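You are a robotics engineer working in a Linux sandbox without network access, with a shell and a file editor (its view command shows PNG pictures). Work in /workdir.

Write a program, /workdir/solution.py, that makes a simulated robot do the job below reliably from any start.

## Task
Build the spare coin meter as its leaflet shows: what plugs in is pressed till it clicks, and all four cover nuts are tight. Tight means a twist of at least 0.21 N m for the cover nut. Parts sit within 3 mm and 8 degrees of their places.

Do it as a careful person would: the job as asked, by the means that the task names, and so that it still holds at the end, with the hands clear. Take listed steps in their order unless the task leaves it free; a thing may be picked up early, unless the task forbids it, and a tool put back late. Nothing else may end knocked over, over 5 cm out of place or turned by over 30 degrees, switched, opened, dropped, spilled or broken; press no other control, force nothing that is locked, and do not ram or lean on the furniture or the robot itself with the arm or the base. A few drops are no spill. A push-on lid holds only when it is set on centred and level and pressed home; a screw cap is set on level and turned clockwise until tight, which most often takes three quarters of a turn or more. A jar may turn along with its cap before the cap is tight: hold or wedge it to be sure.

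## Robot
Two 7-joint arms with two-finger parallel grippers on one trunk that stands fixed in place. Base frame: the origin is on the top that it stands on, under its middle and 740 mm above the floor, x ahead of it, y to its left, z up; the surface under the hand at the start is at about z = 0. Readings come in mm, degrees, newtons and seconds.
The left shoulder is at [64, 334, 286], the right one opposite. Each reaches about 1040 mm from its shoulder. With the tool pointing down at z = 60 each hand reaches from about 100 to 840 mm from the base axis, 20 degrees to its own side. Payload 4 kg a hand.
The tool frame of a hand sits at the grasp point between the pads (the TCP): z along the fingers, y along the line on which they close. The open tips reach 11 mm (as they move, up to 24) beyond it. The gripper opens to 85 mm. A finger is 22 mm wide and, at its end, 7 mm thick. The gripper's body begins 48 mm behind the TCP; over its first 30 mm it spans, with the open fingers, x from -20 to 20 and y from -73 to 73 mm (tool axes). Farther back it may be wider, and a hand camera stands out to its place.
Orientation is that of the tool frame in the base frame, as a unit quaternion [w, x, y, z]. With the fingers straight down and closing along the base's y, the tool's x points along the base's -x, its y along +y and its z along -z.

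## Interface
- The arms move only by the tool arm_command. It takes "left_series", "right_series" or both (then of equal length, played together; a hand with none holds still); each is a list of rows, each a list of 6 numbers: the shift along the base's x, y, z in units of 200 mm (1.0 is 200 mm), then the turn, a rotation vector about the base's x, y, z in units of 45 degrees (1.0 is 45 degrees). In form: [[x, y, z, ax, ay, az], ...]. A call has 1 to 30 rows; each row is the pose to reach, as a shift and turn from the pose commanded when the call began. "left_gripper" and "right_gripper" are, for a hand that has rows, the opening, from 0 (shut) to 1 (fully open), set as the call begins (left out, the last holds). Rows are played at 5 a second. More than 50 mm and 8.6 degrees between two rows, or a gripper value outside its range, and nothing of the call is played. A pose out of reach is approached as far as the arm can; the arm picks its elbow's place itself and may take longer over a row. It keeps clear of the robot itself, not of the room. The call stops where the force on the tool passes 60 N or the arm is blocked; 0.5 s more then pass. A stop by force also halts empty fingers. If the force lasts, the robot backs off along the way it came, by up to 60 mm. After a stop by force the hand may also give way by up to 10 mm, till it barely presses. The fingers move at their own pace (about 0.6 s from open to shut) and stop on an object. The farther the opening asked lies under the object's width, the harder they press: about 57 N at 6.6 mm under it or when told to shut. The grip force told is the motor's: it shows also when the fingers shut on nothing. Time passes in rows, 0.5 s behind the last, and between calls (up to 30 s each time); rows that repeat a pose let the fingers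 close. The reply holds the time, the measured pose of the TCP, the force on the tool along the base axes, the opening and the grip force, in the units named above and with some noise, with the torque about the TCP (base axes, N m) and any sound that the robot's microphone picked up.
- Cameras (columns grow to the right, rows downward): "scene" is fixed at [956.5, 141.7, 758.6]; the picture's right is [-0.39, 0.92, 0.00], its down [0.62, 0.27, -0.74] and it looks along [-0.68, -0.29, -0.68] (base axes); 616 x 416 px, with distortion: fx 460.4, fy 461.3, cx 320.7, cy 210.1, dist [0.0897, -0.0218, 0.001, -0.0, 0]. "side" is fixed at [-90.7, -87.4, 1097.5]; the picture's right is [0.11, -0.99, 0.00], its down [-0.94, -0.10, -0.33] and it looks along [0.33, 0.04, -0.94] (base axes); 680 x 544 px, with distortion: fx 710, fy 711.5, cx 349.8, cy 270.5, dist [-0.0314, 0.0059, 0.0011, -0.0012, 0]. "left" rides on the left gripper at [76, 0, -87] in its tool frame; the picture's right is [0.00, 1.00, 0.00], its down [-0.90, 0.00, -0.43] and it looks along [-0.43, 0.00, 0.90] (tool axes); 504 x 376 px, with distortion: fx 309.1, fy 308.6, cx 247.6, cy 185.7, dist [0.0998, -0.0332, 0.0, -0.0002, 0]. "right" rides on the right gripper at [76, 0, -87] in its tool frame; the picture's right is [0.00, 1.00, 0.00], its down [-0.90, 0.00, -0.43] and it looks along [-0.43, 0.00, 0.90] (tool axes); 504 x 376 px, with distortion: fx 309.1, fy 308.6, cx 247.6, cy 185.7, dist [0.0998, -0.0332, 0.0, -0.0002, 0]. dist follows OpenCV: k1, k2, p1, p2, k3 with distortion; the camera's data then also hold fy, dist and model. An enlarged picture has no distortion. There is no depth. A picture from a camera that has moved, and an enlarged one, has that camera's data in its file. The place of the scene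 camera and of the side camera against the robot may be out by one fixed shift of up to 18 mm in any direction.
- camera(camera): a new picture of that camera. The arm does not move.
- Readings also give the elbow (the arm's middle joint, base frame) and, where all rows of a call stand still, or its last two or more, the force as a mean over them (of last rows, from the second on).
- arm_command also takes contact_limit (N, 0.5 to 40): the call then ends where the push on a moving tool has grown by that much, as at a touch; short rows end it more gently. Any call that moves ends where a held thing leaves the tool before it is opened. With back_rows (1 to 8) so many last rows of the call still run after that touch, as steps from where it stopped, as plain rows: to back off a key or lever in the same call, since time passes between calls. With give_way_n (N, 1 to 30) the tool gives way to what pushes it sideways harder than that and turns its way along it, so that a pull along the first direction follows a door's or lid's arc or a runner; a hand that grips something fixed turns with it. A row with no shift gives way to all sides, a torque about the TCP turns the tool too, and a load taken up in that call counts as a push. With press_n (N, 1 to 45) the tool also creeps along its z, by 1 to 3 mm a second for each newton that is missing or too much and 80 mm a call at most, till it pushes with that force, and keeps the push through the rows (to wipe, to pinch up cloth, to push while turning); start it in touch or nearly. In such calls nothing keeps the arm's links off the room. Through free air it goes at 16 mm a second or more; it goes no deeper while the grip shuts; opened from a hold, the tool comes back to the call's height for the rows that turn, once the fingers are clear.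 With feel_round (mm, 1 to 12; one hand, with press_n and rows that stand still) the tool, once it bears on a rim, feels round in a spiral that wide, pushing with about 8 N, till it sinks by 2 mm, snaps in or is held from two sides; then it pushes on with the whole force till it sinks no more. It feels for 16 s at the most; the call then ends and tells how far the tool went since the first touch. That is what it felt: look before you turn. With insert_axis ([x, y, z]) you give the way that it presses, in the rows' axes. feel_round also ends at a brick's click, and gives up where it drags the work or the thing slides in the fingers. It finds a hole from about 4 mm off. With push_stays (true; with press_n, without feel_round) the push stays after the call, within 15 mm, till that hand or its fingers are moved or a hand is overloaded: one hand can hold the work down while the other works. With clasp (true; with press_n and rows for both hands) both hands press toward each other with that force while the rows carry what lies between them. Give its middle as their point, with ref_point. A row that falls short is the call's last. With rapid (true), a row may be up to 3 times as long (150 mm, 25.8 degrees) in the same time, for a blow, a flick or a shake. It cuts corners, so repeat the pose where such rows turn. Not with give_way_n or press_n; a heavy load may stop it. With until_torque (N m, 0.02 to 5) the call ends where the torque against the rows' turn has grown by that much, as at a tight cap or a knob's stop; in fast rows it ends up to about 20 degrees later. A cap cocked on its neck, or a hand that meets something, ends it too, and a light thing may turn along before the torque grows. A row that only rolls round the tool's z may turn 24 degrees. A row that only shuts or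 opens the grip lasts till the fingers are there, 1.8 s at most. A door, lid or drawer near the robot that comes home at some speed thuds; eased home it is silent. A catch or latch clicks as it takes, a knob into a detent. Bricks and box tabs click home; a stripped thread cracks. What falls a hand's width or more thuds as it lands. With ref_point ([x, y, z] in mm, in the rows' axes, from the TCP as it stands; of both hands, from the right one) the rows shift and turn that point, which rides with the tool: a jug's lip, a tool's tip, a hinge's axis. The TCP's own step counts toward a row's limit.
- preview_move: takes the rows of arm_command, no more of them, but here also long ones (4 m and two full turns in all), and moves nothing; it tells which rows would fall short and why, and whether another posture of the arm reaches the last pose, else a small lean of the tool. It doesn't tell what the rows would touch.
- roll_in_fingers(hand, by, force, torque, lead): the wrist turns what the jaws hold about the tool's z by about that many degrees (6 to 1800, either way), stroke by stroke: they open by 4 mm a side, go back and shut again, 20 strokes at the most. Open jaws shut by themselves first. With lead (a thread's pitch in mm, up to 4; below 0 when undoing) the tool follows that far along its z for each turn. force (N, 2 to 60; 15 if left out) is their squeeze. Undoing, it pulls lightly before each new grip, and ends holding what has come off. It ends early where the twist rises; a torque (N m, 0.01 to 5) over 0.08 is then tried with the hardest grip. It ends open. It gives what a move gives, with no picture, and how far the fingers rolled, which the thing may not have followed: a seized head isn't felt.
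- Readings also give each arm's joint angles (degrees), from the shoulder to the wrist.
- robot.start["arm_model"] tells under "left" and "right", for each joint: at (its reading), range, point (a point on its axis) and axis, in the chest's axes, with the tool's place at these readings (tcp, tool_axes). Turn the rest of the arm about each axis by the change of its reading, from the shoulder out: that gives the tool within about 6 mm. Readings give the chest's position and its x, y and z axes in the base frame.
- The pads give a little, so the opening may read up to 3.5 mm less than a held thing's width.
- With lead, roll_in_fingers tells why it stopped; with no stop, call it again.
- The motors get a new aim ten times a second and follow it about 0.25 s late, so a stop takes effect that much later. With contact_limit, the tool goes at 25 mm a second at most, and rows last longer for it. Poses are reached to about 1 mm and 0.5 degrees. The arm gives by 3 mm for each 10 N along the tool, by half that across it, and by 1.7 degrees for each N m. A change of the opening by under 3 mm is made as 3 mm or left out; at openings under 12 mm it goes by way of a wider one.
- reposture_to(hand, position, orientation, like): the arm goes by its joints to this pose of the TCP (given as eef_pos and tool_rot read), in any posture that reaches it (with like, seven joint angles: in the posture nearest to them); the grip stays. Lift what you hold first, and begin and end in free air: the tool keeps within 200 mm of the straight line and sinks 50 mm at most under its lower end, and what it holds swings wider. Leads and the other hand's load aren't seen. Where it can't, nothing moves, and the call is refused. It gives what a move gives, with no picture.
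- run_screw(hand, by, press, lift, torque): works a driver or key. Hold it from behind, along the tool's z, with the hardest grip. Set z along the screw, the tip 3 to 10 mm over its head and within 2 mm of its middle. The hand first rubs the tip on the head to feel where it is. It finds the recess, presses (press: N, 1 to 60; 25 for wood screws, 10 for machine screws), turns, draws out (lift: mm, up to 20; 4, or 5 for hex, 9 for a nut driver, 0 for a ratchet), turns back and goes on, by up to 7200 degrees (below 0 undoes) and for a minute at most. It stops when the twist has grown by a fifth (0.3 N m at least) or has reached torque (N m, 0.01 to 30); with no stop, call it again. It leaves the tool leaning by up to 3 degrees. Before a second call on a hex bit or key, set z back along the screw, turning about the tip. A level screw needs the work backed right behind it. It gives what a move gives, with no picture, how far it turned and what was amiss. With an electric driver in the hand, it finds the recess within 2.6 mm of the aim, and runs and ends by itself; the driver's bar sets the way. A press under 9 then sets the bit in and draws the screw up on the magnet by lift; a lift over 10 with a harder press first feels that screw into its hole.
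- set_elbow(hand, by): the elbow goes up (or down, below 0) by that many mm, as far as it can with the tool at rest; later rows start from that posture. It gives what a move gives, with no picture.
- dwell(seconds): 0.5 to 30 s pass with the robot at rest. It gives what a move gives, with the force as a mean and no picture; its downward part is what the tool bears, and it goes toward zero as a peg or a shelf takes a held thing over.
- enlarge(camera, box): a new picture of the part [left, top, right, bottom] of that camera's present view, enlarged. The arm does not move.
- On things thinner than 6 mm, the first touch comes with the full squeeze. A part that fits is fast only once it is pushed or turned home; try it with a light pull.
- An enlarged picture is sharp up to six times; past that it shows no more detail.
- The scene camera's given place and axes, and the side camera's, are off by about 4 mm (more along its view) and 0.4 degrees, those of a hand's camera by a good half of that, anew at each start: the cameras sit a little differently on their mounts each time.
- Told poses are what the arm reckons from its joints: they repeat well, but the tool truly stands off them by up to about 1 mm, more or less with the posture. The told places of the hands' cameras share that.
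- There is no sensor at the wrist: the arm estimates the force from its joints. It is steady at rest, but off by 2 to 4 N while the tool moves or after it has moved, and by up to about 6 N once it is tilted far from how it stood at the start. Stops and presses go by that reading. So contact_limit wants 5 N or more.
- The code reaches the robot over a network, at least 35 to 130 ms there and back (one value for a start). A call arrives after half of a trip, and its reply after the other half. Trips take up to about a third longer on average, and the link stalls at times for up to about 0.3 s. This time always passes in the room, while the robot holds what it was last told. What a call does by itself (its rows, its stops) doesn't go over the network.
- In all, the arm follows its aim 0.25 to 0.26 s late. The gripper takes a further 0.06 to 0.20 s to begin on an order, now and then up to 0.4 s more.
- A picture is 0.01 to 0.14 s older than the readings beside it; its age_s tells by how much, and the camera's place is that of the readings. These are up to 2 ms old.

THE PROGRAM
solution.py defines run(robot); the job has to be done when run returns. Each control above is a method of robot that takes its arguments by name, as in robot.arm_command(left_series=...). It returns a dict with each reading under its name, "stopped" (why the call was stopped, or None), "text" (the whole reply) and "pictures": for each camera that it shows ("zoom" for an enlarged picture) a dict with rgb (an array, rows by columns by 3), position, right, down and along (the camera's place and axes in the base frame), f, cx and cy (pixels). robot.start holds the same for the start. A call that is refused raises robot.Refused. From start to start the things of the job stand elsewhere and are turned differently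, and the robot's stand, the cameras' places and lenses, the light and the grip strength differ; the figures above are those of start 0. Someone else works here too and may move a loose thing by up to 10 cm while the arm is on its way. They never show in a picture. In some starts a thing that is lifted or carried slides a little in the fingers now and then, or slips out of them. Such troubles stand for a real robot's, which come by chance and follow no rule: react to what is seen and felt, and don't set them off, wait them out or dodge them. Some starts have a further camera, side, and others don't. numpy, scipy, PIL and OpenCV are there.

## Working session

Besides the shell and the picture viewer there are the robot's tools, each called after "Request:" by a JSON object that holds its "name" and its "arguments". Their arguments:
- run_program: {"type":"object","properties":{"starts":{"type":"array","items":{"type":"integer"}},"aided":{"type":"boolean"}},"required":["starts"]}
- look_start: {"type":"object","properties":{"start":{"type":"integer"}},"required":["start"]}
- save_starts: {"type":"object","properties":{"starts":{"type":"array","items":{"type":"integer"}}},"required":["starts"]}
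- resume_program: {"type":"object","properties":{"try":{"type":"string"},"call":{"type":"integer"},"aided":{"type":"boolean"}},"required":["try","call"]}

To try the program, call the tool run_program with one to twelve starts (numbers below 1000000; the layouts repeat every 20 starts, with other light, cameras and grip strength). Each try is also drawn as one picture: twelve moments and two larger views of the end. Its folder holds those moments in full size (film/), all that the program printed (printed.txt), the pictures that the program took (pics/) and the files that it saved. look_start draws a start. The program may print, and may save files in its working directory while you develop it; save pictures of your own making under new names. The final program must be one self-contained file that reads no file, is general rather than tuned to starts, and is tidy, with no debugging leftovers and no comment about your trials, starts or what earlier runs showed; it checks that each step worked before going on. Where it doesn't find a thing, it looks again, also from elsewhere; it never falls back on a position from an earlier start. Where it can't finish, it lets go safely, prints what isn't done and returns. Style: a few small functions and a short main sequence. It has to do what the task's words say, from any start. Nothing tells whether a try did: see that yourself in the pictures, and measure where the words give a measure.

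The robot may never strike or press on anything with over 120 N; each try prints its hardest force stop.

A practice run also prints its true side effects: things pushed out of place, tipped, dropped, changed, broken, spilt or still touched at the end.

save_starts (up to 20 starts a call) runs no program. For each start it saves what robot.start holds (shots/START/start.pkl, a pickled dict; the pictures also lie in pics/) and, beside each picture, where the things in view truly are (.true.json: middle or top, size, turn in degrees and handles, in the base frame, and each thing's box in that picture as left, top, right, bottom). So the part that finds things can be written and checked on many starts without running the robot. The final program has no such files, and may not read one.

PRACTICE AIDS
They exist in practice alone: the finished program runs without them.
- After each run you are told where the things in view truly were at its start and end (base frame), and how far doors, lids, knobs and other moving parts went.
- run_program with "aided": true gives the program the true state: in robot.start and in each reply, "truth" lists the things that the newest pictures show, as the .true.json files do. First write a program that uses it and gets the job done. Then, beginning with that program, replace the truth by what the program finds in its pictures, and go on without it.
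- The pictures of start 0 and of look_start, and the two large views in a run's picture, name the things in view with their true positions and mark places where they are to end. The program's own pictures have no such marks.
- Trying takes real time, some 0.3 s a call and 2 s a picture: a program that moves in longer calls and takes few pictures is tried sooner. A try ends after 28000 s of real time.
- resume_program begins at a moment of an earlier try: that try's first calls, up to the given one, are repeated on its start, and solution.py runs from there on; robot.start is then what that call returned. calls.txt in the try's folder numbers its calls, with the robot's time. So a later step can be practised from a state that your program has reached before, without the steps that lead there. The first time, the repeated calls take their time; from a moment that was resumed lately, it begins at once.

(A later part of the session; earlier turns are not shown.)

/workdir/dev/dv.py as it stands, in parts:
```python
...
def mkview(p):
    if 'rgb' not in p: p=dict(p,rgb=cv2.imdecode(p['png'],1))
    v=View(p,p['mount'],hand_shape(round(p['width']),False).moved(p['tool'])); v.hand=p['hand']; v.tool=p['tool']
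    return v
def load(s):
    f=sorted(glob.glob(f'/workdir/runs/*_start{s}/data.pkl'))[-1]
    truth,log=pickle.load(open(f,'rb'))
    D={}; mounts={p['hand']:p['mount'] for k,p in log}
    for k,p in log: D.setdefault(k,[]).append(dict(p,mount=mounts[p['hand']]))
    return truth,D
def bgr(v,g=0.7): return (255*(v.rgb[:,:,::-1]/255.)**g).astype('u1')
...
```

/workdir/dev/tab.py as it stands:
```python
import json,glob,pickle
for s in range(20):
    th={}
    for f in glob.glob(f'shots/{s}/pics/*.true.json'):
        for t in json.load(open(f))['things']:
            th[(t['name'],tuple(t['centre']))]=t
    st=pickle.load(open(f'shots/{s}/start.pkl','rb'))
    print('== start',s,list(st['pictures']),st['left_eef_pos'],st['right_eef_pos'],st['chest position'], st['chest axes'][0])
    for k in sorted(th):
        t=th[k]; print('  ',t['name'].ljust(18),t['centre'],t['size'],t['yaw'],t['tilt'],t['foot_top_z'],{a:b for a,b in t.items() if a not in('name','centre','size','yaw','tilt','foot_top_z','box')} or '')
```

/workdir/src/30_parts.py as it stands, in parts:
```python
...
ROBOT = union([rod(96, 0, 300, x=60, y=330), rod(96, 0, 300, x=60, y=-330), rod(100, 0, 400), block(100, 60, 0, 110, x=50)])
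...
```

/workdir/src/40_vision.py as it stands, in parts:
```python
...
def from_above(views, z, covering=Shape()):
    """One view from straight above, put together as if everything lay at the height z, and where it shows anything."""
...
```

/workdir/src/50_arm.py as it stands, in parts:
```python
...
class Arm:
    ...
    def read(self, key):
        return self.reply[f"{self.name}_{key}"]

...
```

```bash
cd /workdir && cat dev/dv.py dev/k8.py dev/k10.py dev/e_d2.py dev/e_lib.py dev/par.sh dev/pr.sh
```

```text
import sys,glob,pickle,time
for f in sorted(glob.glob('/workdir/src/*.py')):
    exec(compile(open(f).read(),f,'exec'))
np.set_printoptions(precision=2,suppress=True,linewidth=160)
def draw(view,shape,T,others=None,sc=1,col=(255,0,255),im=None):
    if im is None: im=cv2.resize((255*(view.rgb[:,:,::-1]/255.)**0.7).astype('u1'),None,fx=sc,fy=sc,interpolation=cv2.INTER_CUBIC)
    e=visible_edges(shape,T,view,others or Shape())
    p,t,_=e.moved(T).outline(view.eye)
    for u in view.project(p)[0]:
        u=(u+.5)*sc-.5
        cv2.circle(im,(int(round(u[0]*8)),int(round(u[1]*8))),8,col,-1,cv2.LINE_AA,3)
    return im
def grid(ims,nc):
    ims=list(ims); ims+=[ims[0]*0]*(-len(ims)%nc)
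    return np.vstack([np.hstack(ims[i:i+nc]) for i in range(0,len(ims),nc)])
def rect(view,T,z,xr,yr,s,g=10):
    U,V=np.meshgrid(np.arange(xr[0],xr[1],1/s),np.arange(yr[1],yr[0],-1/s))
    px=view.project(carry(T,np.stack([U,V,U*0+z],-1)))[0].astype('f4')
    im=cv2.remap(view.rgb,px,None,cv2.INTER_CUBIC)
    im=(255*(im/255.)**0.7).astype('u1')[:,:,::-1].copy()
    ov=im.copy()
    for u in range(int(np.ceil(xr[0]/g)*g),int(xr[1]),g): cv2.line(ov,(int((u-xr[0])*s),0),(int((u-xr[0])*s),5000),(0,255,255),1)
    for v in range(int(np.ceil(yr[0]/g)*g),int(yr[1]),g): cv2.line(ov,(0,int((yr[1]-v)*s)),(5000,int((yr[1]-v)*s)),(0,255,255),1)
    im=cv2.addWeighted(im,.75,ov,.25,0)
    for u in range(int(np.ceil(xr[0]/g/2)*g*2),int(xr[1]),2*g): cv2.putText(im,str(u),(int((u-xr[0])*s),12),0,.4,(0,0,255))
    for v in range(int(np.ceil(yr[0]/g/2)*g*2),int(yr[1]),2*g): cv2.putText(im,str(v),(0,int((yr[1]-v)*s)),0,.4,(0,0,255))
    return im
def fixed(p):
    K=np.array([[p['f'],0,p['cx']],[0,p['fy'],p['cy']],[0,0,1]]); K2=K.copy(); K2[1,1]=p['f']
    q=dict(p); q['rgb']=cv2.undistort(p['rgb'],K,p['dist'],None,K2)
    return View(q,np.eye(4),Shape())
NAMES = {'spare meter case': 'case', 'circuit board': 'board', 'meter cover': 'cover', 'timer module': 'timer', 'relay': 'relay', 'meter fuse': 'fuse', 'display module': 'display', 'coin sensor': 'sensor', 'coin chute': 'chute', 'token box': 'token box', 'cover nut': 'nut', 'coin mouthpiece': 'mouthpiece', 'start button cap': 'cap'}
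def mkview(p):
    if 'rgb' not in p: p=dict(p,rgb=cv2.imdecode(p['png'],1))
    v=View(p,p['mount'],hand_shape(round(p['width']),False).moved(p['tool'])); v.hand=p['hand']; v.tool=p['tool']
    return v
def load(s):
    f=sorted(glob.glob(f'/workdir/runs/*_start{s}/data.pkl'))[-1]
    truth,log=pickle.load(open(f,'rb'))
    D={}; mounts={p['hand']:p['mount'] for k,p in log}
    for k,p in log: D.setdefault(k,[]).append(dict(p,mount=mounts[p['hand']]))
    return truth,D
def bgr(v,g=0.7): return (255*(v.rgb[:,:,::-1]/255.)**g).astype('u1')
STARTS=[60,41,42,43,44,45,46,67,48,49,50,51,52,53,54,55,56,57,58,59]
ROUND=('fuse','nut','cap')
@functools.cache
def tumbles(kind):
    if kind in ROUND: ups=[(np.sin(a),0,np.cos(a)) for a in np.radians(np.arange(0,181,15))]
    else: ups=[Z,X,Y,*(u for u in sphere(110) if u[0]>0)]
    out=[]
    for u in ups+[-Z]*(kind not in ROUND):
        R=swing(np.array(u)+1e-6,Z); flat=abs(u[2])>.999
        out+=[turn(Z,a)@R for a in range(0,(1 if kind in ROUND else 180) if flat else 360,12)]
    return out
def tilt(T): return angle(T[:3,2],Z)
def locate(kind,P,views,others=Shape(),span=(9,9,9),shape=None):
    sh=shape or SHAPES[kind]
    c=search(sh,tumbles(kind),np.array(P,float),span,views)
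    r=[fit(sh,T,views,others,reaches=(2.5,1.5,.8)) for T in c]
    return sorted(r,key=lambda f:-(f[1]-.25)*f[2])
exec(open('/workdir/dev/dv.py').read())
BIG={'bench':(0,9,range(-12,13,2)),'case':(0,49,range(0,360,3)),'cover':(21,24,range(0,360,3)),'board':(17,22,range(0,360,4)),'token box':(9,49,range(0,180,5))}
def find_big(V,kind,plans,others):
    z0,level,yaws=BIG[kind]; sh=SHAPES[kind]
    if level not in plans: plans[level]=from_above(V,level)[0]
    c=search(sh,[turn(Z,a) for a in yaws],np.array([330,40,z0+sh.middle[2]]),(240,500,0),[plans[level]],cell=3,count=4)
    out=[]
    for T in c:
        P=carry(T,sh.middle)
        W=sorted(V,key=lambda v:-v.sees(carry(T,sh.edges[::20,0]),Shape()).sum())[:8 if kind=='bench' else 4]
        out.append(fit(sh,T,W,others,reaches=(5,3,2,1.2)))
    return sorted(out,key=lambda f:-f[1])
if __name__=='__main__':
  res={}
  for s in STARTS[int(sys.argv[1])::2]:
    t,D=load(s); V=[mkview(p) for p in D['survey']]; plans={}; others=Shape(); t0=time.time(); line=f'{s}'
    tr={NAMES[x['name']]:x for x in t}; res[s]={}
    for kind in ('case','cover','board','token box','bench'):
        r=find_big(V,kind,plans,others); T,share,n=r[0]; others=others+SHAPES[kind].moved(T); res[s][kind]=T
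        if kind=='bench': line+=f' | bench {T[:3,3].round(1)} {rotation_vector(T).round(1)} {share:.2f}/{r[-1][1]:.2f}'
        else:
            e=np.linalg.norm(carry(T,SHAPES[kind].middle)-tr[kind]['centre']); dy=wrap(heading(T[:3,0])-tr[kind]['yaw'])
            if kind=='token box': dy=wrap(2*dy)/2
            line+=f' | {e:.1f} {dy:.0f} {tilt(T):.0f} {share:.2f}/{r[1][1]:.2f}'
    print(line,round(time.time()-t0),flush=True)
  pickle.dump(res,open(f'/workdir/dev/big{sys.argv[1]}.pkl','wb'))
exec(open('/workdir/dev/dv.py').read())
STRIPS = wire((11,44.35,-24.9),(11,44.35,9.2),(11,49.5,9.2),(11,49.5,-24.9),(11,44.35,-24.9),step=.7)
STRIPS = Shape(edges=STRIPS.edges[:len(STRIPS.edges)//2],kinds=STRIPS.kinds[:len(STRIPS.edges)//2])
M={}
for s in STARTS[int(sys.argv[1])::2]:
    t,D=load(s); line=str(s)
    for h in ('left','right'):
        V=[mkview(p) for p in D['finger'] if p['hand']==h]; old=[p['mount'] for p in D['finger'] if p['hand']==h][0]
        for v in V: v.pose=CAMERA.copy(); v.blind=Shape()
        t0=time.time()
        T=capture(STRIPS,np.eye(4),V,span=(9,7,11),cell=.6)
        T,share,n=fit(STRIPS,T,V,reaches=(.8,.5,.3),stiffness=np.diag([1e6]*3+[0]*3))
        m=inverse(CAMERA)@inverse(T)@CAMERA; M[s,h]=m
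        line+=f' | {m[:3,3]} {share:.2f} d={np.linalg.norm((m-old)[:3,3]):.1f} {time.time()-t0:.1f}s'
    print(line)
pickle.dump(M,open(f'/workdir/dev/mounts{sys.argv[1]}.pkl','wb'))
def note(arm, key, v):
    ok, png = cv2.imencode('.png', v.rgb)
    LOG.append((key, dict(png=png, f=v.f, cx=v.centre[0], cy=v.centre[1], right=v.told[:3,0], down=v.told[:3,1], along=v.told[:3,2], position=v.told[:3,3], tool=arm.tool, width=arm.read('width'), hand=arm.name, mount=arm.mount)))
def snap(arm, key, *a):
    v = arm.picture(*a); note(arm, key, v); return v
def run(robot):
    t0 = time.time()
    L, R = Arm(robot, 'left'), Arm(robot, 'right')
    seen = {}
    def learn(reply):
        for t in reply['truth']:
            if t['name'] in NAMES and not any(k[0] == NAMES[t['name']] and np.linalg.norm(np.subtract(k[1:], t['centre'])) < 5 for k in seen): seen[(NAMES[t['name']], *t['centre'])] = t
    learn(robot.start)
    high = Relief(block(3000, 3000, 0, 230), 0)
    try:
        for arm in (L, R):
            arm.play(straight(arm.tool, shift(z=max(1, 330 - arm.tool[2, 3])) @ arm.tool))
        L.travel(L.pose(65, 300, 340), high)
        for arm in (R, L):
            for k, (bearing, radius, lean) in enumerate(((65, 250, -3), (25, 280, 3), (5, 420, 22), (-25, 430, 22), (-50, 400, 15), (-35, 250, -3), (-85, 250, -3))):
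                T = turn(Z, bearing * arm.side) @ shift(radius, 0, 430) @ turn(Y, -lean) @ DOWN @ shift(-76, 0, 86)
                arm.travel(shift(*arm.shoulder[:2]) @ T, high); arm.play([shift(*arm.shoulder[:2]) @ T])
                if k == 2: fingers(arm)
                snap(arm, 'survey')
                for box in ((0, 0, 262, 196), (242, 0, 504, 196), (0, 180, 262, 376), (242, 180, 504, 376)):
                    r = robot.enlarge(camera=arm.name, box=list(box)); learn(r)
                    note(arm, 'tile', View(r['pictures']['zoom'], arm.mount, Shape()))
            if arm is R: R.travel(R.pose(-65, 300, 340), high)
        c = [k for k in seen if k[0] == 'cover'][0]
        room = Relief(SHAPES['bench'].moved(shift(c[1], c[2] - 260)) + block(3000, 3000, 0, 65), 15)
        for arm in (L, R):
            for k in sorted(seen, key=lambda k: heading(np.subtract(k[1:], arm.shoulder)) * arm.side):
                if (k[0] in ('nut', 'cover', 'case')) != (arm is L): continue
                P = np.array(k[1:]); size = dict(case=300, cover=300, board=190).get(k[0], 150 if k[0] == 'token box' else 100)
                for T in arm.viewpoints(P, size, room):
                    try:
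                        arm.travel(T, room); arm.play([T]); snap(arm, k, P, size)
                    except Trouble as e: print(k, e, arm.posture(T).round())
            arm.travel(arm.pose(65 * arm.side, 300, 340), room)
    finally:
        pickle.dump((list(seen.values()), LOG), open('data.pkl', 'wb'))
    if len(seen) != 16: print(len(seen))
import pickle, time
np.set_printoptions(precision=2, suppress=True, linewidth=200)
NAMES = {'spare meter case': 'case', 'circuit board': 'board', 'meter cover': 'cover', 'timer module': 'timer', 'relay': 'relay', 'meter fuse': 'fuse', 'display module': 'display', 'coin sensor': 'sensor', 'coin chute': 'chute', 'token box': 'token box', 'cover nut': 'nut', 'coin mouthpiece': 'mouthpiece', 'start button cap': 'cap'}
FLAT = np.array([[0, 0, 1, 11], [1, 0, 0, 0], [0, 1, 0, 0], [0, 0, 0, 1.]])
STRIPS = union(loft((5.15, 34.1, 0), x=s * 46.92, y=-7.85, step=1) for s in (-1, 1)).moved(FLAT)
LOG = []
def say(arm, what):
    r = arm.reply
    print(what, '|', r['time_s'], arm.tool[:3, 3], 'F', arm.read('contact_force'), 'M', arm.read('moment'), 'w', arm.read('width'), arm.read('grasp_force'), [l[:330] for l in r['text'].split('\n') if not l.startswith(('left_', 'right_', 'chest', 'time_s'))])
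def snap(arm, key, *a):
    v = arm.picture(*a)
    LOG.append((key, dict(rgb=v.rgb, f=v.f, cx=v.centre[0], cy=v.centre[1], right=v.told[:3,0], down=v.told[:3,1], along=v.told[:3,2], position=v.told[:3,3], tool=arm.tool, width=arm.read('width'), hand=arm.name, mount=arm.mount)))
    return v
def go(arm, T):
    s = arm.play(arm.route(T) + [T])
    d, g = mismatch(arm.tool, T)
    if s or d > 3 or g > 1.5: print('short', arm.name, s, round(d), round(g), arm.posture(T).round(), arm.read('joint angles'))
def fingers(arm):
    views = [snap(arm, 'finger', carry(arm.tool, np.array([0, side * 46, -5.])), 55) for side in (-1, 1)]
    for v in views: v.pose, v.blind = CAMERA.copy(), Shape()
    best = max((fit(STRIPS, shift(*(CAMERA[:3, :3] @ d)), views, reaches=(1.5, 1, .5, .3), stiffness=np.diag([1e6] * 3 + [0] * 3)) for d in itertools.product((-2, 0, 2), (-2, 0, 2), (-8, -4, 0, 4, 8))), key=lambda f: f[1])
    arm.mount = inverse(CAMERA) @ inverse(best[0]) @ CAMERA
    if best[1] < .8: print('mount', arm.name, arm.mount[:3, 3], best[1])
def truth(robot):
    out = {}
    for t in robot.start['truth']:
        n = NAMES.get(t['name'])
        if n: out.setdefault(n, []).append(shift(*t['centre']) @ turn(Z, t['yaw']) @ shift(z=-t['size'][2] / 2))
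    return out
def look(arm, name, T, size, dist, others=Shape(), sides=((-90, 25), (0, 20), (90, 25))):
    P = carry(T, SHAPES[name].edges[:, 0].mean(0)); views = []
    for az, off in sides:
        go(arm, arm.viewpoint(P, az, off, dist))
        views.append(snap(arm, name, P, size))
    F, share, n = fit(SHAPES[name], T, views, others, reaches=(2, 1.5, 1, .7))
    print(name, F[:3, 3], rotation_vector(F), 'moved', (F - T)[:3, 3], round(share, 2), n)
    for v in views:
        G, s2, _ = fit(SHAPES[name], F, [v], others, reaches=(1, .7))
        print('     single', (G - F)[:3, 3], rotation_vector(G @ inverse(F)), round(s2, 2))
    return F
def exact(arm, T, tries=4):
    for _ in range(tries):
        arm.play(straight(arm.tool, T) + [T])
        print('     err', (arm.tool - T)[:3, 3], rotation_vector(arm.tool @ inverse(T)))
        d, g = mismatch(arm.tool, T)
        if d < .5 and g < .2: break
#!/bin/bash
export OMP_NUM_THREADS=1 OPENBLAS_NUM_THREADS=1
f=$1; shift
python3 $f 0 "$@" > /tmp/a.txt 2>&1 & python3 $f 1 "$@" > /tmp/b.txt 2>&1; wait; cat /tmp/a.txt /tmp/b.txt
#!/bin/bash
grep -v -e single -e '^down' -e '^lift' -e '^open' -e ' err ' $1/printed.txt | sed -e 's/"\(right\|left\) joints allow[^"]*"//' | cut -c1-${2:-400}
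```

```bash
cd /workdir && python3 dev/tab.py | head -150; cat dev/e_m3.py; cat dev/k7.py | head -60; ls runs | tail -30; du -sh runs; df -h /workdir | tail -1
```

```text
== start 0 ['scene', 'right', 'left', 'side'] [376.5, -16.8, 256.5] [443.8, -557.4, 336.1] [-0.1, -0.0, 285.7] [1.0, 0.0, 0.0]
   circuit board      [411.0, -228.0, 43.0] [150.0, 100.0, 51.0] -90.0 0 [17.0, 68.0] 
   coin chute         [362.0, -335.0, 28.0] [40.0, 24.0, 38.0] 13.0 0 [9.0, 47.0] 
   coin mouthpiece    [155.0, -347.0, 16.0] [48.0, 22.0, 17.0] -36.0 30 [-4.0, 37.0] 
   coin sensor        [376.0, -372.0, 17.0] [28.0, 16.0, 28.0] 1.0 90 [9.0, 25.0] 
   cover nut          [-4.0, 250.0, 7.0] [28.0, 27.0, 14.0] -128.0 0 [0.0, 14.0] 
   cover nut          [72.0, 230.0, 7.0] [28.0, 27.0, 14.0] 3.0 0 [0.0, 14.0] 
   cover nut          [183.0, 216.0, 16.0] [28.0, 27.0, 14.0] -137.0 0 [9.0, 23.0] 
   cover nut          [208.0, 154.0, 16.0] [28.0, 27.0, 14.0] -136.0 0 [9.0, 23.0] 
   display module     [218.0, -399.0, 20.0] [52.0, 22.0, 30.0] -170.0 90 [9.0, 31.0] 
   meter cover        [353.0, 260.0, 32.0] [200.0, 220.0, 22.0] -90.0 0 [21.0, 43.0] 
   meter fuse         [253.0, -129.0, 9.0] [18.0, 18.0, 27.0] 72.0 90 [-3.0, 21.0] 
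   relay              [239.0, -198.0, 21.0] [24.0, 30.0, 30.0] -23.0 90 [9.0, 33.0] 
   spare meter case   [308.0, 1.0, 34.0] [200.0, 220.0, 67.0] -89.0 0 [0.0, 67.0] 
   start button cap   [112.0, -196.0, 8.0] [24.0, 24.0, 15.0] -55.0 0 [0.0, 15.0] 
   timer module       [486.0, -339.0, 14.0] [32.0, 22.0, 30.0] -104.0 58 [-3.0, 31.0] 
   token box          [312.0, -208.0, 29.0] [110.0, 40.0, 40.0] -90.0 0 [9.0, 49.0] 
== start 1 ['scene', 'right', 'left', 'side'] [444.4, 118.3, 262.1] [409.6, -208.5, 357.6] [-0.1, -0.0, 285.9] [1.0, 0.0004, 0.0]
   circuit board      [399.0, -126.0, 43.0] [150.0, 100.0, 51.0] -90.0 0 [17.0, 68.0] 
   coin chute         [417.0, -260.0, 28.0] [40.0, 24.0, 38.0] -94.0 0 [9.0, 47.0] 
   coin mouthpiece    [173.0, -167.0, 18.0] [48.0, 22.0, 17.0] 83.0 0 [9.0, 26.0] 
   coin sensor        [300.0, -212.0, 23.0] [28.0, 16.0, 28.0] -90.0 0 [9.0, 38.0] 
   cover nut          [39.0, 411.0, 7.0] [28.0, 27.0, 14.0] 64.0 0 [0.0, 14.0] 
   cover nut          [193.0, 270.0, 16.0] [28.0, 27.0, 14.0] -90.0 0 [9.0, 23.0] 
   cover nut          [208.0, 384.0, 16.0] [28.0, 27.0, 14.0] -103.0 0 [9.0, 23.0] 
   cover nut          [212.0, 320.0, 16.0] [28.0, 27.0, 14.0] 177.0 0 [9.0, 23.0] 
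   display module     [161.0, -277.0, 20.0] [52.0, 22.0, 30.0] -136.0 90 [9.0, 31.0] 
   meter cover        [353.0, 360.0, 32.0] [200.0, 220.0, 22.0] -90.0 0 [21.0, 43.0] 
   meter fuse         [345.0, -262.0, 18.0] [18.0, 18.0, 27.0] -46.0 90 [9.0, 27.0] 
   relay              [235.0, -73.0, 24.0] [24.0, 30.0, 30.0] -90.0 0 [9.0, 39.0] 
   spare meter case   [315.0, 107.0, 34.0] [200.0, 220.0, 67.0] -92.0 0 [0.0, 67.0] 
   start button cap   [115.0, -110.0, 8.0] [24.0, 24.0, 15.0] 69.0 0 [0.0, 15.0] 
   timer module       [235.0, -143.0, 24.0] [32.0, 22.0, 30.0] -90.0 0 [9.0, 39.0] 
   token box          [300.0, -106.0, 29.0] [110.0, 40.0, 40.0] -90.0 0 [9.0, 49.0] 
== start 2 ['scene', 'right', 'left', 'side'] [452.1, 82.9, 280.2] [493.5, -228.9, 314.4] [0.1, 0.1, 285.8] [1.0, 0.0004, 0.0]
   circuit board      [461.0, -178.0, 43.0] [150.0, 100.0, 51.0] -90.0 0 [17.0, 68.0] 
   coin chute         [530.0, -290.0, 25.0] [40.0, 24.0, 38.0] 42.0 22 [-1.0, 52.0] 
   coin mouthpiece    [263.0, -258.0, 18.0] [48.0, 22.0, 17.0] 151.0 0 [9.0, 26.0] 
   coin sensor        [285.0, -146.0, 17.0] [28.0, 16.0, 28.0] -90.0 90 [9.0, 25.0] 
   cover nut          [117.0, 426.0, 7.0] [28.0, 27.0, 14.0] -140.0 0 [0.0, 14.0] 
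   cover nut          [214.0, 285.0, 16.0] [28.0, 27.0, 14.0] 90.0 0 [9.0, 23.0] 
   cover nut          [294.0, 463.0, 7.0] [28.0, 27.0, 14.0] 35.0 0 [0.0, 14.0] 
   cover nut          [301.0, 180.0, 9.0] [28.0, 27.0, 14.0] 170.0 18 [-3.0, 21.0] 
   display module     [191.0, -334.0, 16.0] [52.0, 22.0, 30.0] -126.0 90 [0.0, 32.0] 
   meter cover        [403.0, 310.0, 32.0] [200.0, 220.0, 22.0] -90.0 0 [21.0, 43.0] 
   meter fuse         [480.0, -73.0, 9.0] [18.0, 18.0, 27.0] -83.0 90 [0.0, 18.0] 
   relay              [290.0, -205.0, 21.0] [24.0, 30.0, 30.0] 78.0 90 [9.0, 33.0] 
   spare meter case   [335.0, 50.0, 34.0] [200.0, 220.0, 67.0] -90.0 0 [0.0, 67.0] 
   start button cap   [153.0, -138.0, 8.0] [24.0, 24.0, 15.0] 33.0 0 [0.0, 15.0] 
   timer module       [279.0, -64.0, 15.0] [32.0, 22.0, 30.0] -177.0 180 [0.0, 30.0] 
   token box          [362.0, -158.0, 29.0] [110.0, 40.0, 40.0] -90.0 0 [9.0, 49.0] 
== start 3 ['scene', 'right', 'left', 'side'] [540.8, 260.9, 250.5] [435.9, -144.6, 300.4] [0.1, 0.1, 285.7] [1.0, 0.0004, 0.0]
   circuit board      [461.0, -78.0, 43.0] [150.0, 100.0, 51.0] -90.0 0 [17.0, 68.0] 
   coin chute         [553.0, -205.0, 12.0] [40.0, 24.0, 38.0] -53.0 90 [0.0, 24.0] 
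   coin mouthpiece    [214.0, -228.0, 18.0] [48.0, 22.0, 17.0] 99.0 0 [9.0, 26.0] 
   coin sensor        [468.0, -192.0, 17.0] [28.0, 16.0, 28.0] 24.0 90 [9.0, 25.0] 
   cover nut          [110.0, 402.0, 7.0] [28.0, 27.0, 14.0] 14.0 0 [0.0, 14.0] 
   cover nut          [201.0, 331.0, 11.0] [28.0, 27.0, 14.0] 39.0 39 [-7.0, 28.0] 
   cover nut          [232.0, 390.0, 16.0] [28.0, 27.0, 14.0] -172.0 0 [9.0, 23.0] 
   cover nut          [285.0, 558.0, 7.0] [28.0, 27.0, 14.0] 123.0 0 [0.0, 14.0] 
   display module     [299.0, -155.0, 20.0] [52.0, 22.0, 30.0] -86.0 90 [9.0, 31.0] 
   meter cover        [403.0, 410.0, 32.0] [200.0, 220.0, 22.0] -90.0 0 [21.0, 43.0] 
   meter fuse         [365.0, -220.0, 23.0] [18.0, 18.0, 27.0] -90.0 0 [9.0, 36.0] 
   relay              [297.0, -25.0, 24.0] [24.0, 30.0, 30.0] -90.0 0 [9.0, 39.0] 
   spare meter case   [382.0, 146.0, 34.0] [200.0, 220.0, 67.0] -93.0 0 [0.0, 67.0] 
   start button cap   [182.0, -136.0, 8.0] [24.0, 24.0, 15.0] 47.0 0 [0.0, 15.0] 
   timer module       [297.0, -95.0, 24.0] [32.0, 22.0, 30.0] -90.0 0 [9.0, 39.0] 
   token box          [362.0, -58.0, 29.0] [110.0, 40.0, 40.0] -90.0 0 [9.0, 49.0] 
== start 4 ['scene', 'right', 'left', 'side'] [376.4, -5.0, 271.7] [410.9, -473.7, 344.1] [-0.2, 0.1, 285.6] [1.0, 0.0004, 0.0]
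   circuit board      [461.0, -278.0, 43.0] [150.0, 100.0, 51.0] -90.0 0 [17.0, 68.0] 
   coin chute         [435.0, -415.0, 28.0] [40.0, 24.0, 38.0] 93.0 0 [9.0, 47.0] 
   coin mouthpiece    [231.0, -321.0, 18.0] [48.0, 22.0, 17.0] -54.0 0 [9.0, 26.0] 
   coin sensor        [486.0, -383.0, 17.0] [28.0, 16.0, 28.0] 38.0 90 [9.0, 25.0] 
   cover nut          [114.0, 187.0, 7.0] [28.0, 27.0, 14.0] -126.0 0 [0.0, 14.0] 
   cover nut          [197.0, 303.0, 9.0] [28.0, 27.0, 14.0] 140.0 15 [-3.0, 20.0] 
   cover nut          [212.0, 168.0, 16.0] [28.0, 27.0, 14.0] -27.0 0 [9.0, 23.0] 
   cover nut          [390.0, 75.0, 7.0] [28.0, 27.0, 14.0] 23.0 0 [0.0, 14.0] 
   display module     [285.0, -351.0, 20.0] [52.0, 22.0, 30.0] 83.0 90 [9.0, 31.0] 
   meter cover        [403.0, 210.0, 32.0] [200.0, 220.0, 22.0] -90.0 0 [21.0, 43.0] 
   meter fuse         [479.0, -159.0, 9.0] [18.0, 18.0, 27.0] 38.0 90 [0.0, 18.0] 
   relay              [297.0, -225.0, 24.0] [24.0, 30.0, 30.0] -90.0 0 [9.0, 39.0] 
   spare meter case   [324.0, -66.0, 34.0] [200.0, 220.0, 67.0] 87.0 0 [0.0, 67.0] 
   start button cap   [169.0, -234.0, 8.0] [24.0, 24.0, 15.0] -58.0 0 [0.0, 15.0] 
   timer module       [297.0, -295.0, 24.0] [32.0, 22.0, 30.0] -90.0 0 [9.0, 39.0] 
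   token box          [362.0, -258.0, 29.0] [110.0, 40.0, 40.0] -90.0 0 [9.0, 49.0] 
== start 5 ['scene', 'right', 'left', 'side'] [367.8, 77.1, 339.0] [471.3, -270.5, 333.5] [-0.1, 0.1, 285.7] [1.0, 0.0004, 0.0]
   circuit board      [461.0, -178.0, 43.0] [150.0, 100.0, 51.0] -90.0 0 [17.0, 68.0] 
   coin chute         [493.0, -301.0, 28.0] [40.0, 24.0, 38.0] 73.0 0 [9.0, 47.0] 
   coin mouthpiece    [196.0, -296.0, 10.0] [48.0, 22.0, 17.0] -104.0 42 [-4.0, 24.0] 
   coin sensor        [236.0, -106.0, 17.0] [28.0, 16.0, 28.0] -13.0 90 [9.0, 25.0] 
   cover nut          [168.0, 382.0, 7.0] [28.0, 27.0, 14.0] 93.0 0 [0.0, 14.0] 
   cover nut          [198.0, 238.0, 9.0] [28.0, 27.0, 14.0] -78.0 16 [-2.0, 20.0] 
   cover nut          [245.0, 366.0, 16.0] [28.0, 27.0, 14.0] -143.0 0 [9.0, 23.0] 
   cover nut          [258.0, 292.0, 16.0] [28.0, 27.0, 14.0] 57.0 0 [9.0, 23.0] 
   display module     [278.0, -334.0, 20.0] [52.0, 22.0, 30.0] -111.0 90 [9.0, 31.0] 
   meter cover        [403.0, 310.0, 32.0] [200.0, 220.0, 22.0] -90.0 0 [21.0, 43.0] 
   meter fuse         [440.0, -293.0, 18.0] [18.0, 18.0, 27.0] 117.0 90 [9.0, 27.0] 
   relay              [450.0, -72.0, 12.0] [24.0, 30.0, 30.0] -90.0 90 [0.0, 24.0] 
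   spare meter case   [277.0, 53.0, 34.0] [200.0, 220.0, 67.0] 100.0 0 [0.0, 67.0] 
   start button cap   [224.0, -202.0, 17.0] [24.0, 24.0, 15.0] 94.0 0 [9.0, 24.0] 
   timer module       [498.0, -57.0, 11.0] [32.0, 22.0, 30.0] 126.0 90 [0.0, 22.0] 
   token box          [362.0, -158.0, 29.0] [110.0, 40.0, 40.0] -90.0 0 [9.0, 49.0] 
== start 6 ['scene', 'right', 'left', 'side'] [467.2, 278.8, 258.2] [432.4, -156.0, 298.0] [0.2, 0.1, 285.9] [1.0, 0.0, 0.0]
   circuit board      [461.0, -78.0, 43.0] [150.0, 100.0, 51.0] -90.0 0 [17.0, 68.0] 
   coin chute         [461.0, -212.0, 28.0] [40.0, 24.0, 38.0] -90.0 0 [9.0, 47.0] 
   coin mouthpiece    [237.0, -239.0, 18.0] [48.0, 22.0, 17.0] 113.0 0 [9.0, 26.0] 
   coin sensor        [392.0, -176.0, 17.0] [28.0, 16.0, 28.0] -177.0 90 [9.0, 25.0] 
   cover nut          [70.0, 428.0, 7.0] [28.0, 27.0, 14.0] 17.0 0 [0.0, 14.0] 
   cover nut          [202.0, 319.0, 12.0] [28.0, 27.0, 14.0] 78.0 44 [-5.0, 28.0] 
   cover nut          [228.0, 451.0, 16.0] [28.0, 27.0, 14.0] -21.0 0 [9.0, 23.0] 
   cover nut          [241.0, 386.0, 16.0] [28.0, 27.0, 14.0] -89.0 0 [9.0, 23.0] 
   display module     [308.0, -152.0, 20.0] [52.0, 22.0, 30.0] -49.0 90 [9.0, 31.0] 
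   meter cover        [401.0, 418.0, 32.0] [200.0, 220.0, 22.0] -89.0 0 [21.0, 43.0] 
   meter fuse         [394.0, 25.0, 9.0] [18.0, 18.0, 27.0] 6.0 90 [-2.0, 20.0] 
   relay              [283.0, -8.0, 21.0] [24.0, 30.0, 30.0] -32.0 90 [9.0, 33.0] 
   spare meter case   [334.0, 162.0, 34.0] [200.0, 220.0, 67.0] -90.0 0 [0.0, 67.0] 
   start button cap   [163.0, -108.0, 8.0] [24.0, 24.0, 15.0] 56.0 0 [0.0, 15.0] 
   timer module       [201.0, -4.0, 17.0] [32.0, 22.0, 30.0] 8.0 87 [0.0, 35.0] 
   token box          [362.0, -58.0, 29.0] [110.0, 40.0, 40.0] -90.0 0 [9.0, 49.0] 
== start 7 ['scene', 'right', 'left', 'side'] [451.4, -87.8, 281.1] [422.8, -462.4, 270.0] [0.0, 0.1, 285.8] [1.0, 0.0004, 0.0]
   circuit board      [452.0, -203.0, 38.0] [150.0, 100.0, 51.0] 89.0 10 [0.0, 76.0] 
   coin chute         [291.0, -208.0, 28.0] [40.0, 24.0, 38.0] 179.0 0 [9.0, 47.0] 
   coin mouthpiece    [196.0, -411.0, 13.0] [48.0, 22.0, 17.0] -168.0 17 [-2.0, 29.0] 
   coin sensor        [337.0, -394.0, 17.0] [28.0, 16.0, 28.0] 148.0 90 [9.0, 25.0] 
   cover nut          [82.0, 172.0, 7.0] [28.0, 27.0, 14.0] -77.0 0 [0.0, 14.0] 
   cover nut          [149.0, 209.0, 7.0] [28.0, 27.0, 14.0] 179.0 0 [0.0, 14.0] 
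   cover nut          [218.0, 110.0, 16.0] [28.0, 27.0, 14.0] 85.0 0 [9.0, 23.0] 
   cover nut          [243.0, 180.0, 16.0] [28.0, 27.0, 14.0] -90.0 0 [9.0, 23.0] 
   display module     [238.0, -326.0, 20.0] [52.0, 22.0, 30.0] 128.0 90 [9.0, 31.0] 
   meter cover        [403.0, 210.0, 32.0] [200.0, 220.0, 22.0] -90.0 0 [21.0, 43.0] 
   meter fuse         [517.0, -393.0, 18.0] [18.0, 18.0, 27.0] 39.0 90 [8.0, 28.0] 
   relay              [178.0, -221.0, 15.0] [24.0, 30.0, 30.0] 170.0 180 [0.0, 30.0] 
   spare meter case   [256.0, -42.0, 34.0] [200.0, 220.0, 67.0] -85.0 0 [0.0, 67.0] 
   start button cap   [169.0, -298.0, 8.0] [24.0, 24.0, 15.0] 121.0 0 [0.0, 15.0] 
   timer module       [297.0, -295.0, 24.0] [32.0, 22.0, 30.0] -90.0 0 [9.0, 39.0] 
   token box          [362.0, -258.0, 29.0] [110.0, 40.0, 40.0] -90.0 0 [9.0, 49.0] 
== start 8 ['scene', 'right', 'left', 'side'] [435.0, 149.6, 284.0] [435.9, -146.9, 348.9] [-0.1, -0.1, 285.9] [1.0, 0.0, 0.0]
   circuit board      [461.0, -78.0, 43.0] [150.0, 100.0, 51.0] -90.0 0 [17.0, 68.0] 
   coin chute         [461.0, -212.0, 28.0] [40.0, 24.0, 38.0] -90.0 0 [9.0, 47.0] 
   coin mouthpiece    [195.0, -239.0, 10.0] [48.0, 22.0, 17.0] -90.0 42 [-4.0, 24.0] 
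   coin sensor        [343.0, -199.0, 17.0] [28.0, 16.0, 28.0] 53.0 90 [9.0, 25.0] 
   cover nut          [91.0, 437.0, 7.0] [28.0, 27.0, 14.0] 113.0 0 [0.0, 14.0] 
   cover nut          [158.0, 503.0, 7.0] [28.0, 27.0, 14.0] 80.0 0 [0.0, 14.0] 
   cover nut          [215.0, 336.0, 16.0] [28.0, 27.0, 14.0] 132.0 0 [9.0, 23.0] 
   cover nut          [489.0, 268.0, 7.0] [28.0, 27.0, 14.0] 148.0 0 [0.0, 14.0] 
   display module     [274.0, -229.0, 20.0] [52.0, 22.0, 30.0] 121.0 90 [9.0, 31.0] 
   meter cover        [403.0, 410.0, 32.0] [200.0, 220.0, 22.0] -90.0 0 [21.0, 43.0] 
   meter fuse         [403.0, -207.0, 18.0] [18.0, 18.0, 27.0] 86.0 90 [9.0, 27.0] 
   relay              [310.0, -14.0, 21.0] [24.0, 30.0, 30.0] 8.0 90 [9.0, 33.0] 
   spare meter case   [320.0, 134.0, 34.0] [200.0, 220.0, 67.0] -87.0 0 [0.0, 67.0] 
def top(arm, T, ways, x, y, tipz, w):
    return min((shift(x, y, tipz + tip_depth(w)) @ turn(Z, a) @ DOWN for a in ways), key=lambda G: max(abs(arm.posture(t @ G)[5]) for t in T))
def pick(arm, name, T, G, w, size):
    go(arm, shift(z=90) @ T @ G)
    arm.play(straight(arm.tool, shift(z=25) @ T @ G) + [shift(z=25) @ T @ G], w + 16)
    arm.play(straight(arm.tool, T @ G, 5), contact_limit=15); say(arm, 'down')
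    arm.play([arm.tool], 0); say(arm, 'shut')
    arm.play(straight(arm.tool, shift(z=110) @ arm.tool, 15)); say(arm, 'lift')
    v = snap(arm, 'held' + name, carry(arm.tool @ inverse(G), SHAPES[name].edges[:, 0].mean(0)), size)
    tool = v.told @ inverse(CAMERA)
    F, share, n = fit(SHAPES[name], tool @ inverse(G), [v], reaches=(2, 1.5, 1, .7, .5), stiffness=np.diag([20, 20, 20, 3, 3, 3.]))
    H = inverse(F) @ tool
    print('held', name, (inverse(G) @ H)[:3, 3], rotation_vector(inverse(G) @ H), round(share, 2), n)
    return H, shift(*(arm.tool - tool)[:3, 3])
def put(arm, name, seat, H, off, w, gap, **how):
    P = off @ seat @ H
    go(arm, shift(z=90) @ P)
    exact(arm, shift(z=gap) @ P, 2)
    snap(arm, 'over' + name)
    arm.play([arm.tool] * 12, **how); say(arm, 'press'); print('     off', (arm.tool - P)[:3, 3])
    snap(arm, 'in' + name)
def leave(arm, w):
    arm.play([arm.tool], w + 10); say(arm, 'open')
    arm.play(straight(arm.tool, shift(z=90) @ arm.tool, 15))
def run(robot):
    L, R = Arm(robot, 'left'), Arm(robot, 'right')
    W = truth(robot); tilt = {NAMES[t['name']]: t['tilt'] for t in robot.start['truth']}
    one = tilt['sensor'] == 0
    near = ((-80, 30), (80, 30))
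    try:
        go(L, L.pose(60, 330, 300))
        go(R, R.pose(20, 330, 280))
        fingers(R)
        board = look(R, 'board', W['board'][0], 170, 260, sides=near)
        case = look(R, 'case', W['case'][0], 290, 300)
        seat = case @ shift(0, 52, 14.7)
        G = top(R, (board, seat), (90, -90), 0, -14, 6, 30)
        H, off = pick(R, 'board', board, G, 30, 400)
        put(R, 'board', seat, H, off, 30, 12, press_n=20); leave(R, 30)
        board = look(R, 'board', seat, 170, 260, SHAPES['case'].moved(case), sides=near)
        for name, seat, ways, w, tipz, gap, force in (
                ('relay', board @ shift(-48, -16, 2.6), (90, -90), 24, 14, 10, 45),
                ('chute', case @ shift(-50, -28, 6), (0, 180), 24, 20, 15, 20)):
            if tilt[name]: continue
            R.play([R.tool], 85)
            T = look(R, name, W[name][0], 80, 240, sides=near)
            G = top(R, (T, seat), ways, 0, 0, tipz, w)
            H, off = pick(R, name, T, G, w, 60)
            put(R, name, seat, H, off, w, gap, press_n=force)
            leave(R, w)
        R.play([R.tool], 85)
        go(R, R.pose(-50, 330, 300))
        go(L, L.pose(0, 330, 280)); fingers(L)
        cover = look(L, 'cover', W['cover'][0], 290, 330)
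        case = look(L, 'case', case, 290, 300, SHAPES['board'].moved(board))
        seat = case @ shift(z=49.5)
        G = top(L, (cover, seat), (0, 180), 0, 4, 6, 13)
        H, off = pick(L, 'cover', cover, G, 13, 400)
        put(L, 'cover', seat, H, off, 13, 22, press_n=15)
        L.play([L.tool] * 10, press_n=25); say(L, 'again'); print('     off', (L.tool - off @ seat @ H)[:3, 3])
        leave(L, 13)
        L.play([L.tool], 85)
        cover = look(L, 'cover', seat, 290, 330)
        print('cover in case', (inverse(case) @ cover)[:3, 3])
        T = max(W['nut'], key=lambda T: np.linalg.norm(T[:2, 3] - (60, 330)))
        if not one:
            T = look(L, 'nut', T, 70, 240, sides=near)
            seat = cover @ shift(87, -97, 3)
            T = at(turn(Z, L.posture(T @ DOWN)[0]), T[:3, 3]); seat = at(turn(Z, L.posture(seat @ DOWN)[0]), seat[:3, 3])
            G = top(L, (T, seat), (0,), 0, 0, 3, 27)
            H, off = pick(L, 'nut', T, G, 27, 60)
            if L.read('width') > 5:
                put(L, 'nut', seat, H, off, 27, 18, press_n=8)
                for k in range(3):
                    L.reply = robot.roll_in_fingers(hand='left', by=1800, torque=0.3, lead=1.0); say(L, 'roll')
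                    print('     off', (L.tool - off @ seat @ H)[:3, 3], L.read('joint angles'))
                    snap(L, 'rolled', seat[:3, 3], 70)
                leave(L, 27)
        for name, seat, ways, w, tipz, gap in (('mouthpiece', cover @ shift(-50, -28, -4), (0, 180), 22, 8.5, 10), ('cap', cover @ shift(50, 82, 3), (0, 180), 24, 3, 17)):
            L.play([L.tool], 85)
            T = look(L, name, W[name][0], 80, 240, sides=((-130, 30), (130, 30)))
            if name == 'cap': T = at(seat, T[:3, 3])
            G = top(L, (T, seat), ways, 0, 0, tipz, w)
            H, off = pick(L, name, T, G, w, 60)
            put(L, name, seat, H, off, w, gap, press_n=45)
            leave(L, w)
            L.play([L.tool], 85)
            T = look(L, name, seat, 80, 240, sides=near)
            print('seated', (inverse(cover) @ T)[:3, 3])
    finally:
        pickle.dump(LOG, open('log.pkl', 'wb'))
src=open('/workdir/dev/bundle.py').read().split("O={s:")[0]
exec(src)
def chute(p): return loft((p.a-3,p.b-3,0),(p.a,p.b,1.5),(p.a,p.b,p.h1))+loft((p.a,p.b2,p.h1),(p.a,p.b2,38),(p.fa,p.fb,38),(p.sa,p.sb,p.sz))
def mouthpiece(p): return loft((p.pa,p.pb,0),(p.pa,p.pb,p.p))+loft((p.a,p.b,p.p),(p.a,p.b,17),(p.fa,p.fb,17),(p.sa,p.sb,p.sz))+wire((p.fa/2,p.fb/2,17),(p.fa/2,p.b/2,17),(p.sa/2,p.b/2,p.sz),(p.sa/2,p.b/2,17),(p.sa/2,p.fb/2,17))
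def nut(p): return rod(p.bd,0,p.bh)+loft((p.d,p.bh),(p.d,p.z1),(p.d2,14),(p.hd,14),(p.hd2,p.hz))
def cap(p): return rod(p.d,0,p.h,fillet=p.f)
def fuse(p): return loft((p.d,p.p),(p.d,p.h),(p.d2,27))+loft((p.p0,0),(p.pd,p.pc),(p.pd,p.p))
def token(p): return loft((p.a,p.b,0),(p.a,p.b,40),(p.ia,p.ib,40),(p.ia,p.ib,p.fl))+block(p.dw,p.ib,p.fl,p.dh)+Shape(shift(z=1.5),(52,17,1.5,0,0,0))
M={'chute':(chute,dict(a=40,b=24,h1=35,b2=16,fa=36,fb=12,sa=32,sb=8,sz=35)),
'mouthpiece':(mouthpiece,dict(pa=37,pb=13.3,p=4,a=48,b=22,fa=36,fb=10,sa=30,sb=4,sz=13)),
'nut':(nut,dict(bd=16,bh=4,d=27,z1=13.4,d2=25.8,hd=8,hd2=6.5,hz=13.2)),
'cap':(cap,dict(d=24,h=15,f=1.8)),
'fuse':(fuse,dict(d=18,p=7,h=25.5,d2=10,p0=9,pd=12,pc=1.5)),
'token box':(token,dict(a=110,b=40,ia=104,ib=34,fl=3,dw=6,dh=40))}
for name in sys.argv[1:]:
    name=name.replace('_',' ')
    fn,P=M[name]; sh=fn(NS(**P)); items=[]; mounts={}
    for s in STARTS:
        t,D=load(s)
        for x in t:
            k=(NAMES[x['name']],*x['centre'])
            if k[0]!=name or len(D.get(k,[]))<3 or (name=='nut' and not x['tilt']): continue
            V=[mkview(p) for p in D[k]]
            T,share,n=locate(name,k[1:],V,shape=sh)[0]
            e=carry(T,sh.middle)-k[1:]
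            ok=abs(tilt(T)-x['tilt'])<6 and np.linalg.norm(e)<5
            if not ok: print('BAD',s,k,e,round(tilt(T)),x['tilt'],round(share,2))
            elif len(items)<14: mounts[s]=D[k][0]['mount']; items.append(dict(fn=fn,T=T,views=V,m=s))
    import io,contextlib
    o=io.StringIO()
    with contextlib.redirect_stdout(o): bundle(items,P,P,mounts,reaches=(1.5,1,1,.7,.7,.5,.5,.5))
    print(name,o.getvalue().split('\n')[0],o.getvalue().split('\n')[-2],np.array([it['score'] for it in items]))
011_start1
011_start3
012_start1
012_start3
013_start1
013_start23
014_start1
015_start23
016_start40
016_start47
017_start41
017_start42
017_start43
017_start44
017_start45
017_start46
017_start48
017_start49
017_start50
017_start51
018_start52
018_start53
018_start54
018_start55
018_start56
018_start57
018_start58
018_start59
018_start60
018_start67
2.0G	runs
/dev/vda        252G  3.5G   78G   5% /Traceback (most recent call last):
  File "/workdir/dev/tab.py", line 10, in <module>
    t=th[k]; print('  ',t['name'].ljust(18),t['centre'],t['size'],t['yaw'],t['tilt'],t['foot_top_z'],{a:b for a,b in t.items() if a not in('name','centre','size','yaw','tilt','foot_top_z','box')} or '')
             ~~~~~^^^^^^^^^^^^^^^^^^^^^^^^^^^^^^^^^^^^^^^^^^^^^^^^^^^^^^^^^^^^^^^^^^^^^^^^^^^^^^^^^^^^^^^^^^^^^^^^^^^^^^^^^^^^^^^^^^^^^^^^^^^^^^^^^^^^^^^^^^^^^^^^^^^^^^^^^^^^^^^^^^^^^^^^^^^^^^^^^^^^^^^^
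BrokenPipeError: [Errno 32] Broken pipe
```

View /workdir/start0/pics/000_scene.png

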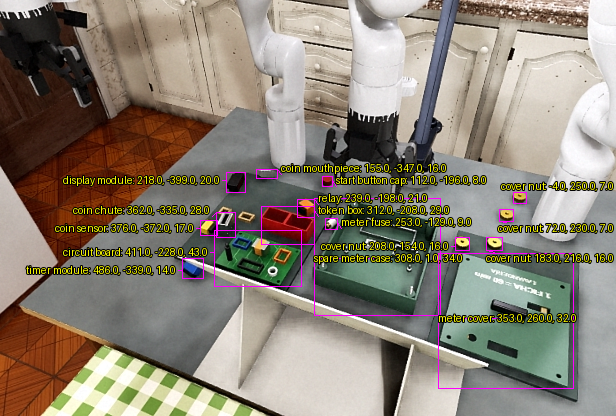

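```bash
cd /workdir && python3 - <<'E'
s=open('dev/dv.py').read()
s=s.replace("D={}; mounts={p['hand']:p['mount'] for k,p in log}","D={}; M={**pickle.load(open('/workdir/dev/mounts0.pkl','rb')),**pickle.load(open('/workdir/dev/mounts1.pkl','rb'))}; mounts={h:M[s,h] for h in ('left','right')}")
open('dev/dv.py','w').write(s)
E
cat > dev/k11.py <<'E'
exec(open('/workdir/dev/dv.py').read())
ims=[]
for s in (60,45,52):
    t,D=load(s); V=[mkview(p) for p in D['survey']]
    P,c=from_above(V,15,ROBOT)
    ims.append(bgr(P))
cv2.imwrite('/workdir/dev/m.png',np.hstack(ims))
E
python3 dev/k11.py
```

```text
(no output)
```

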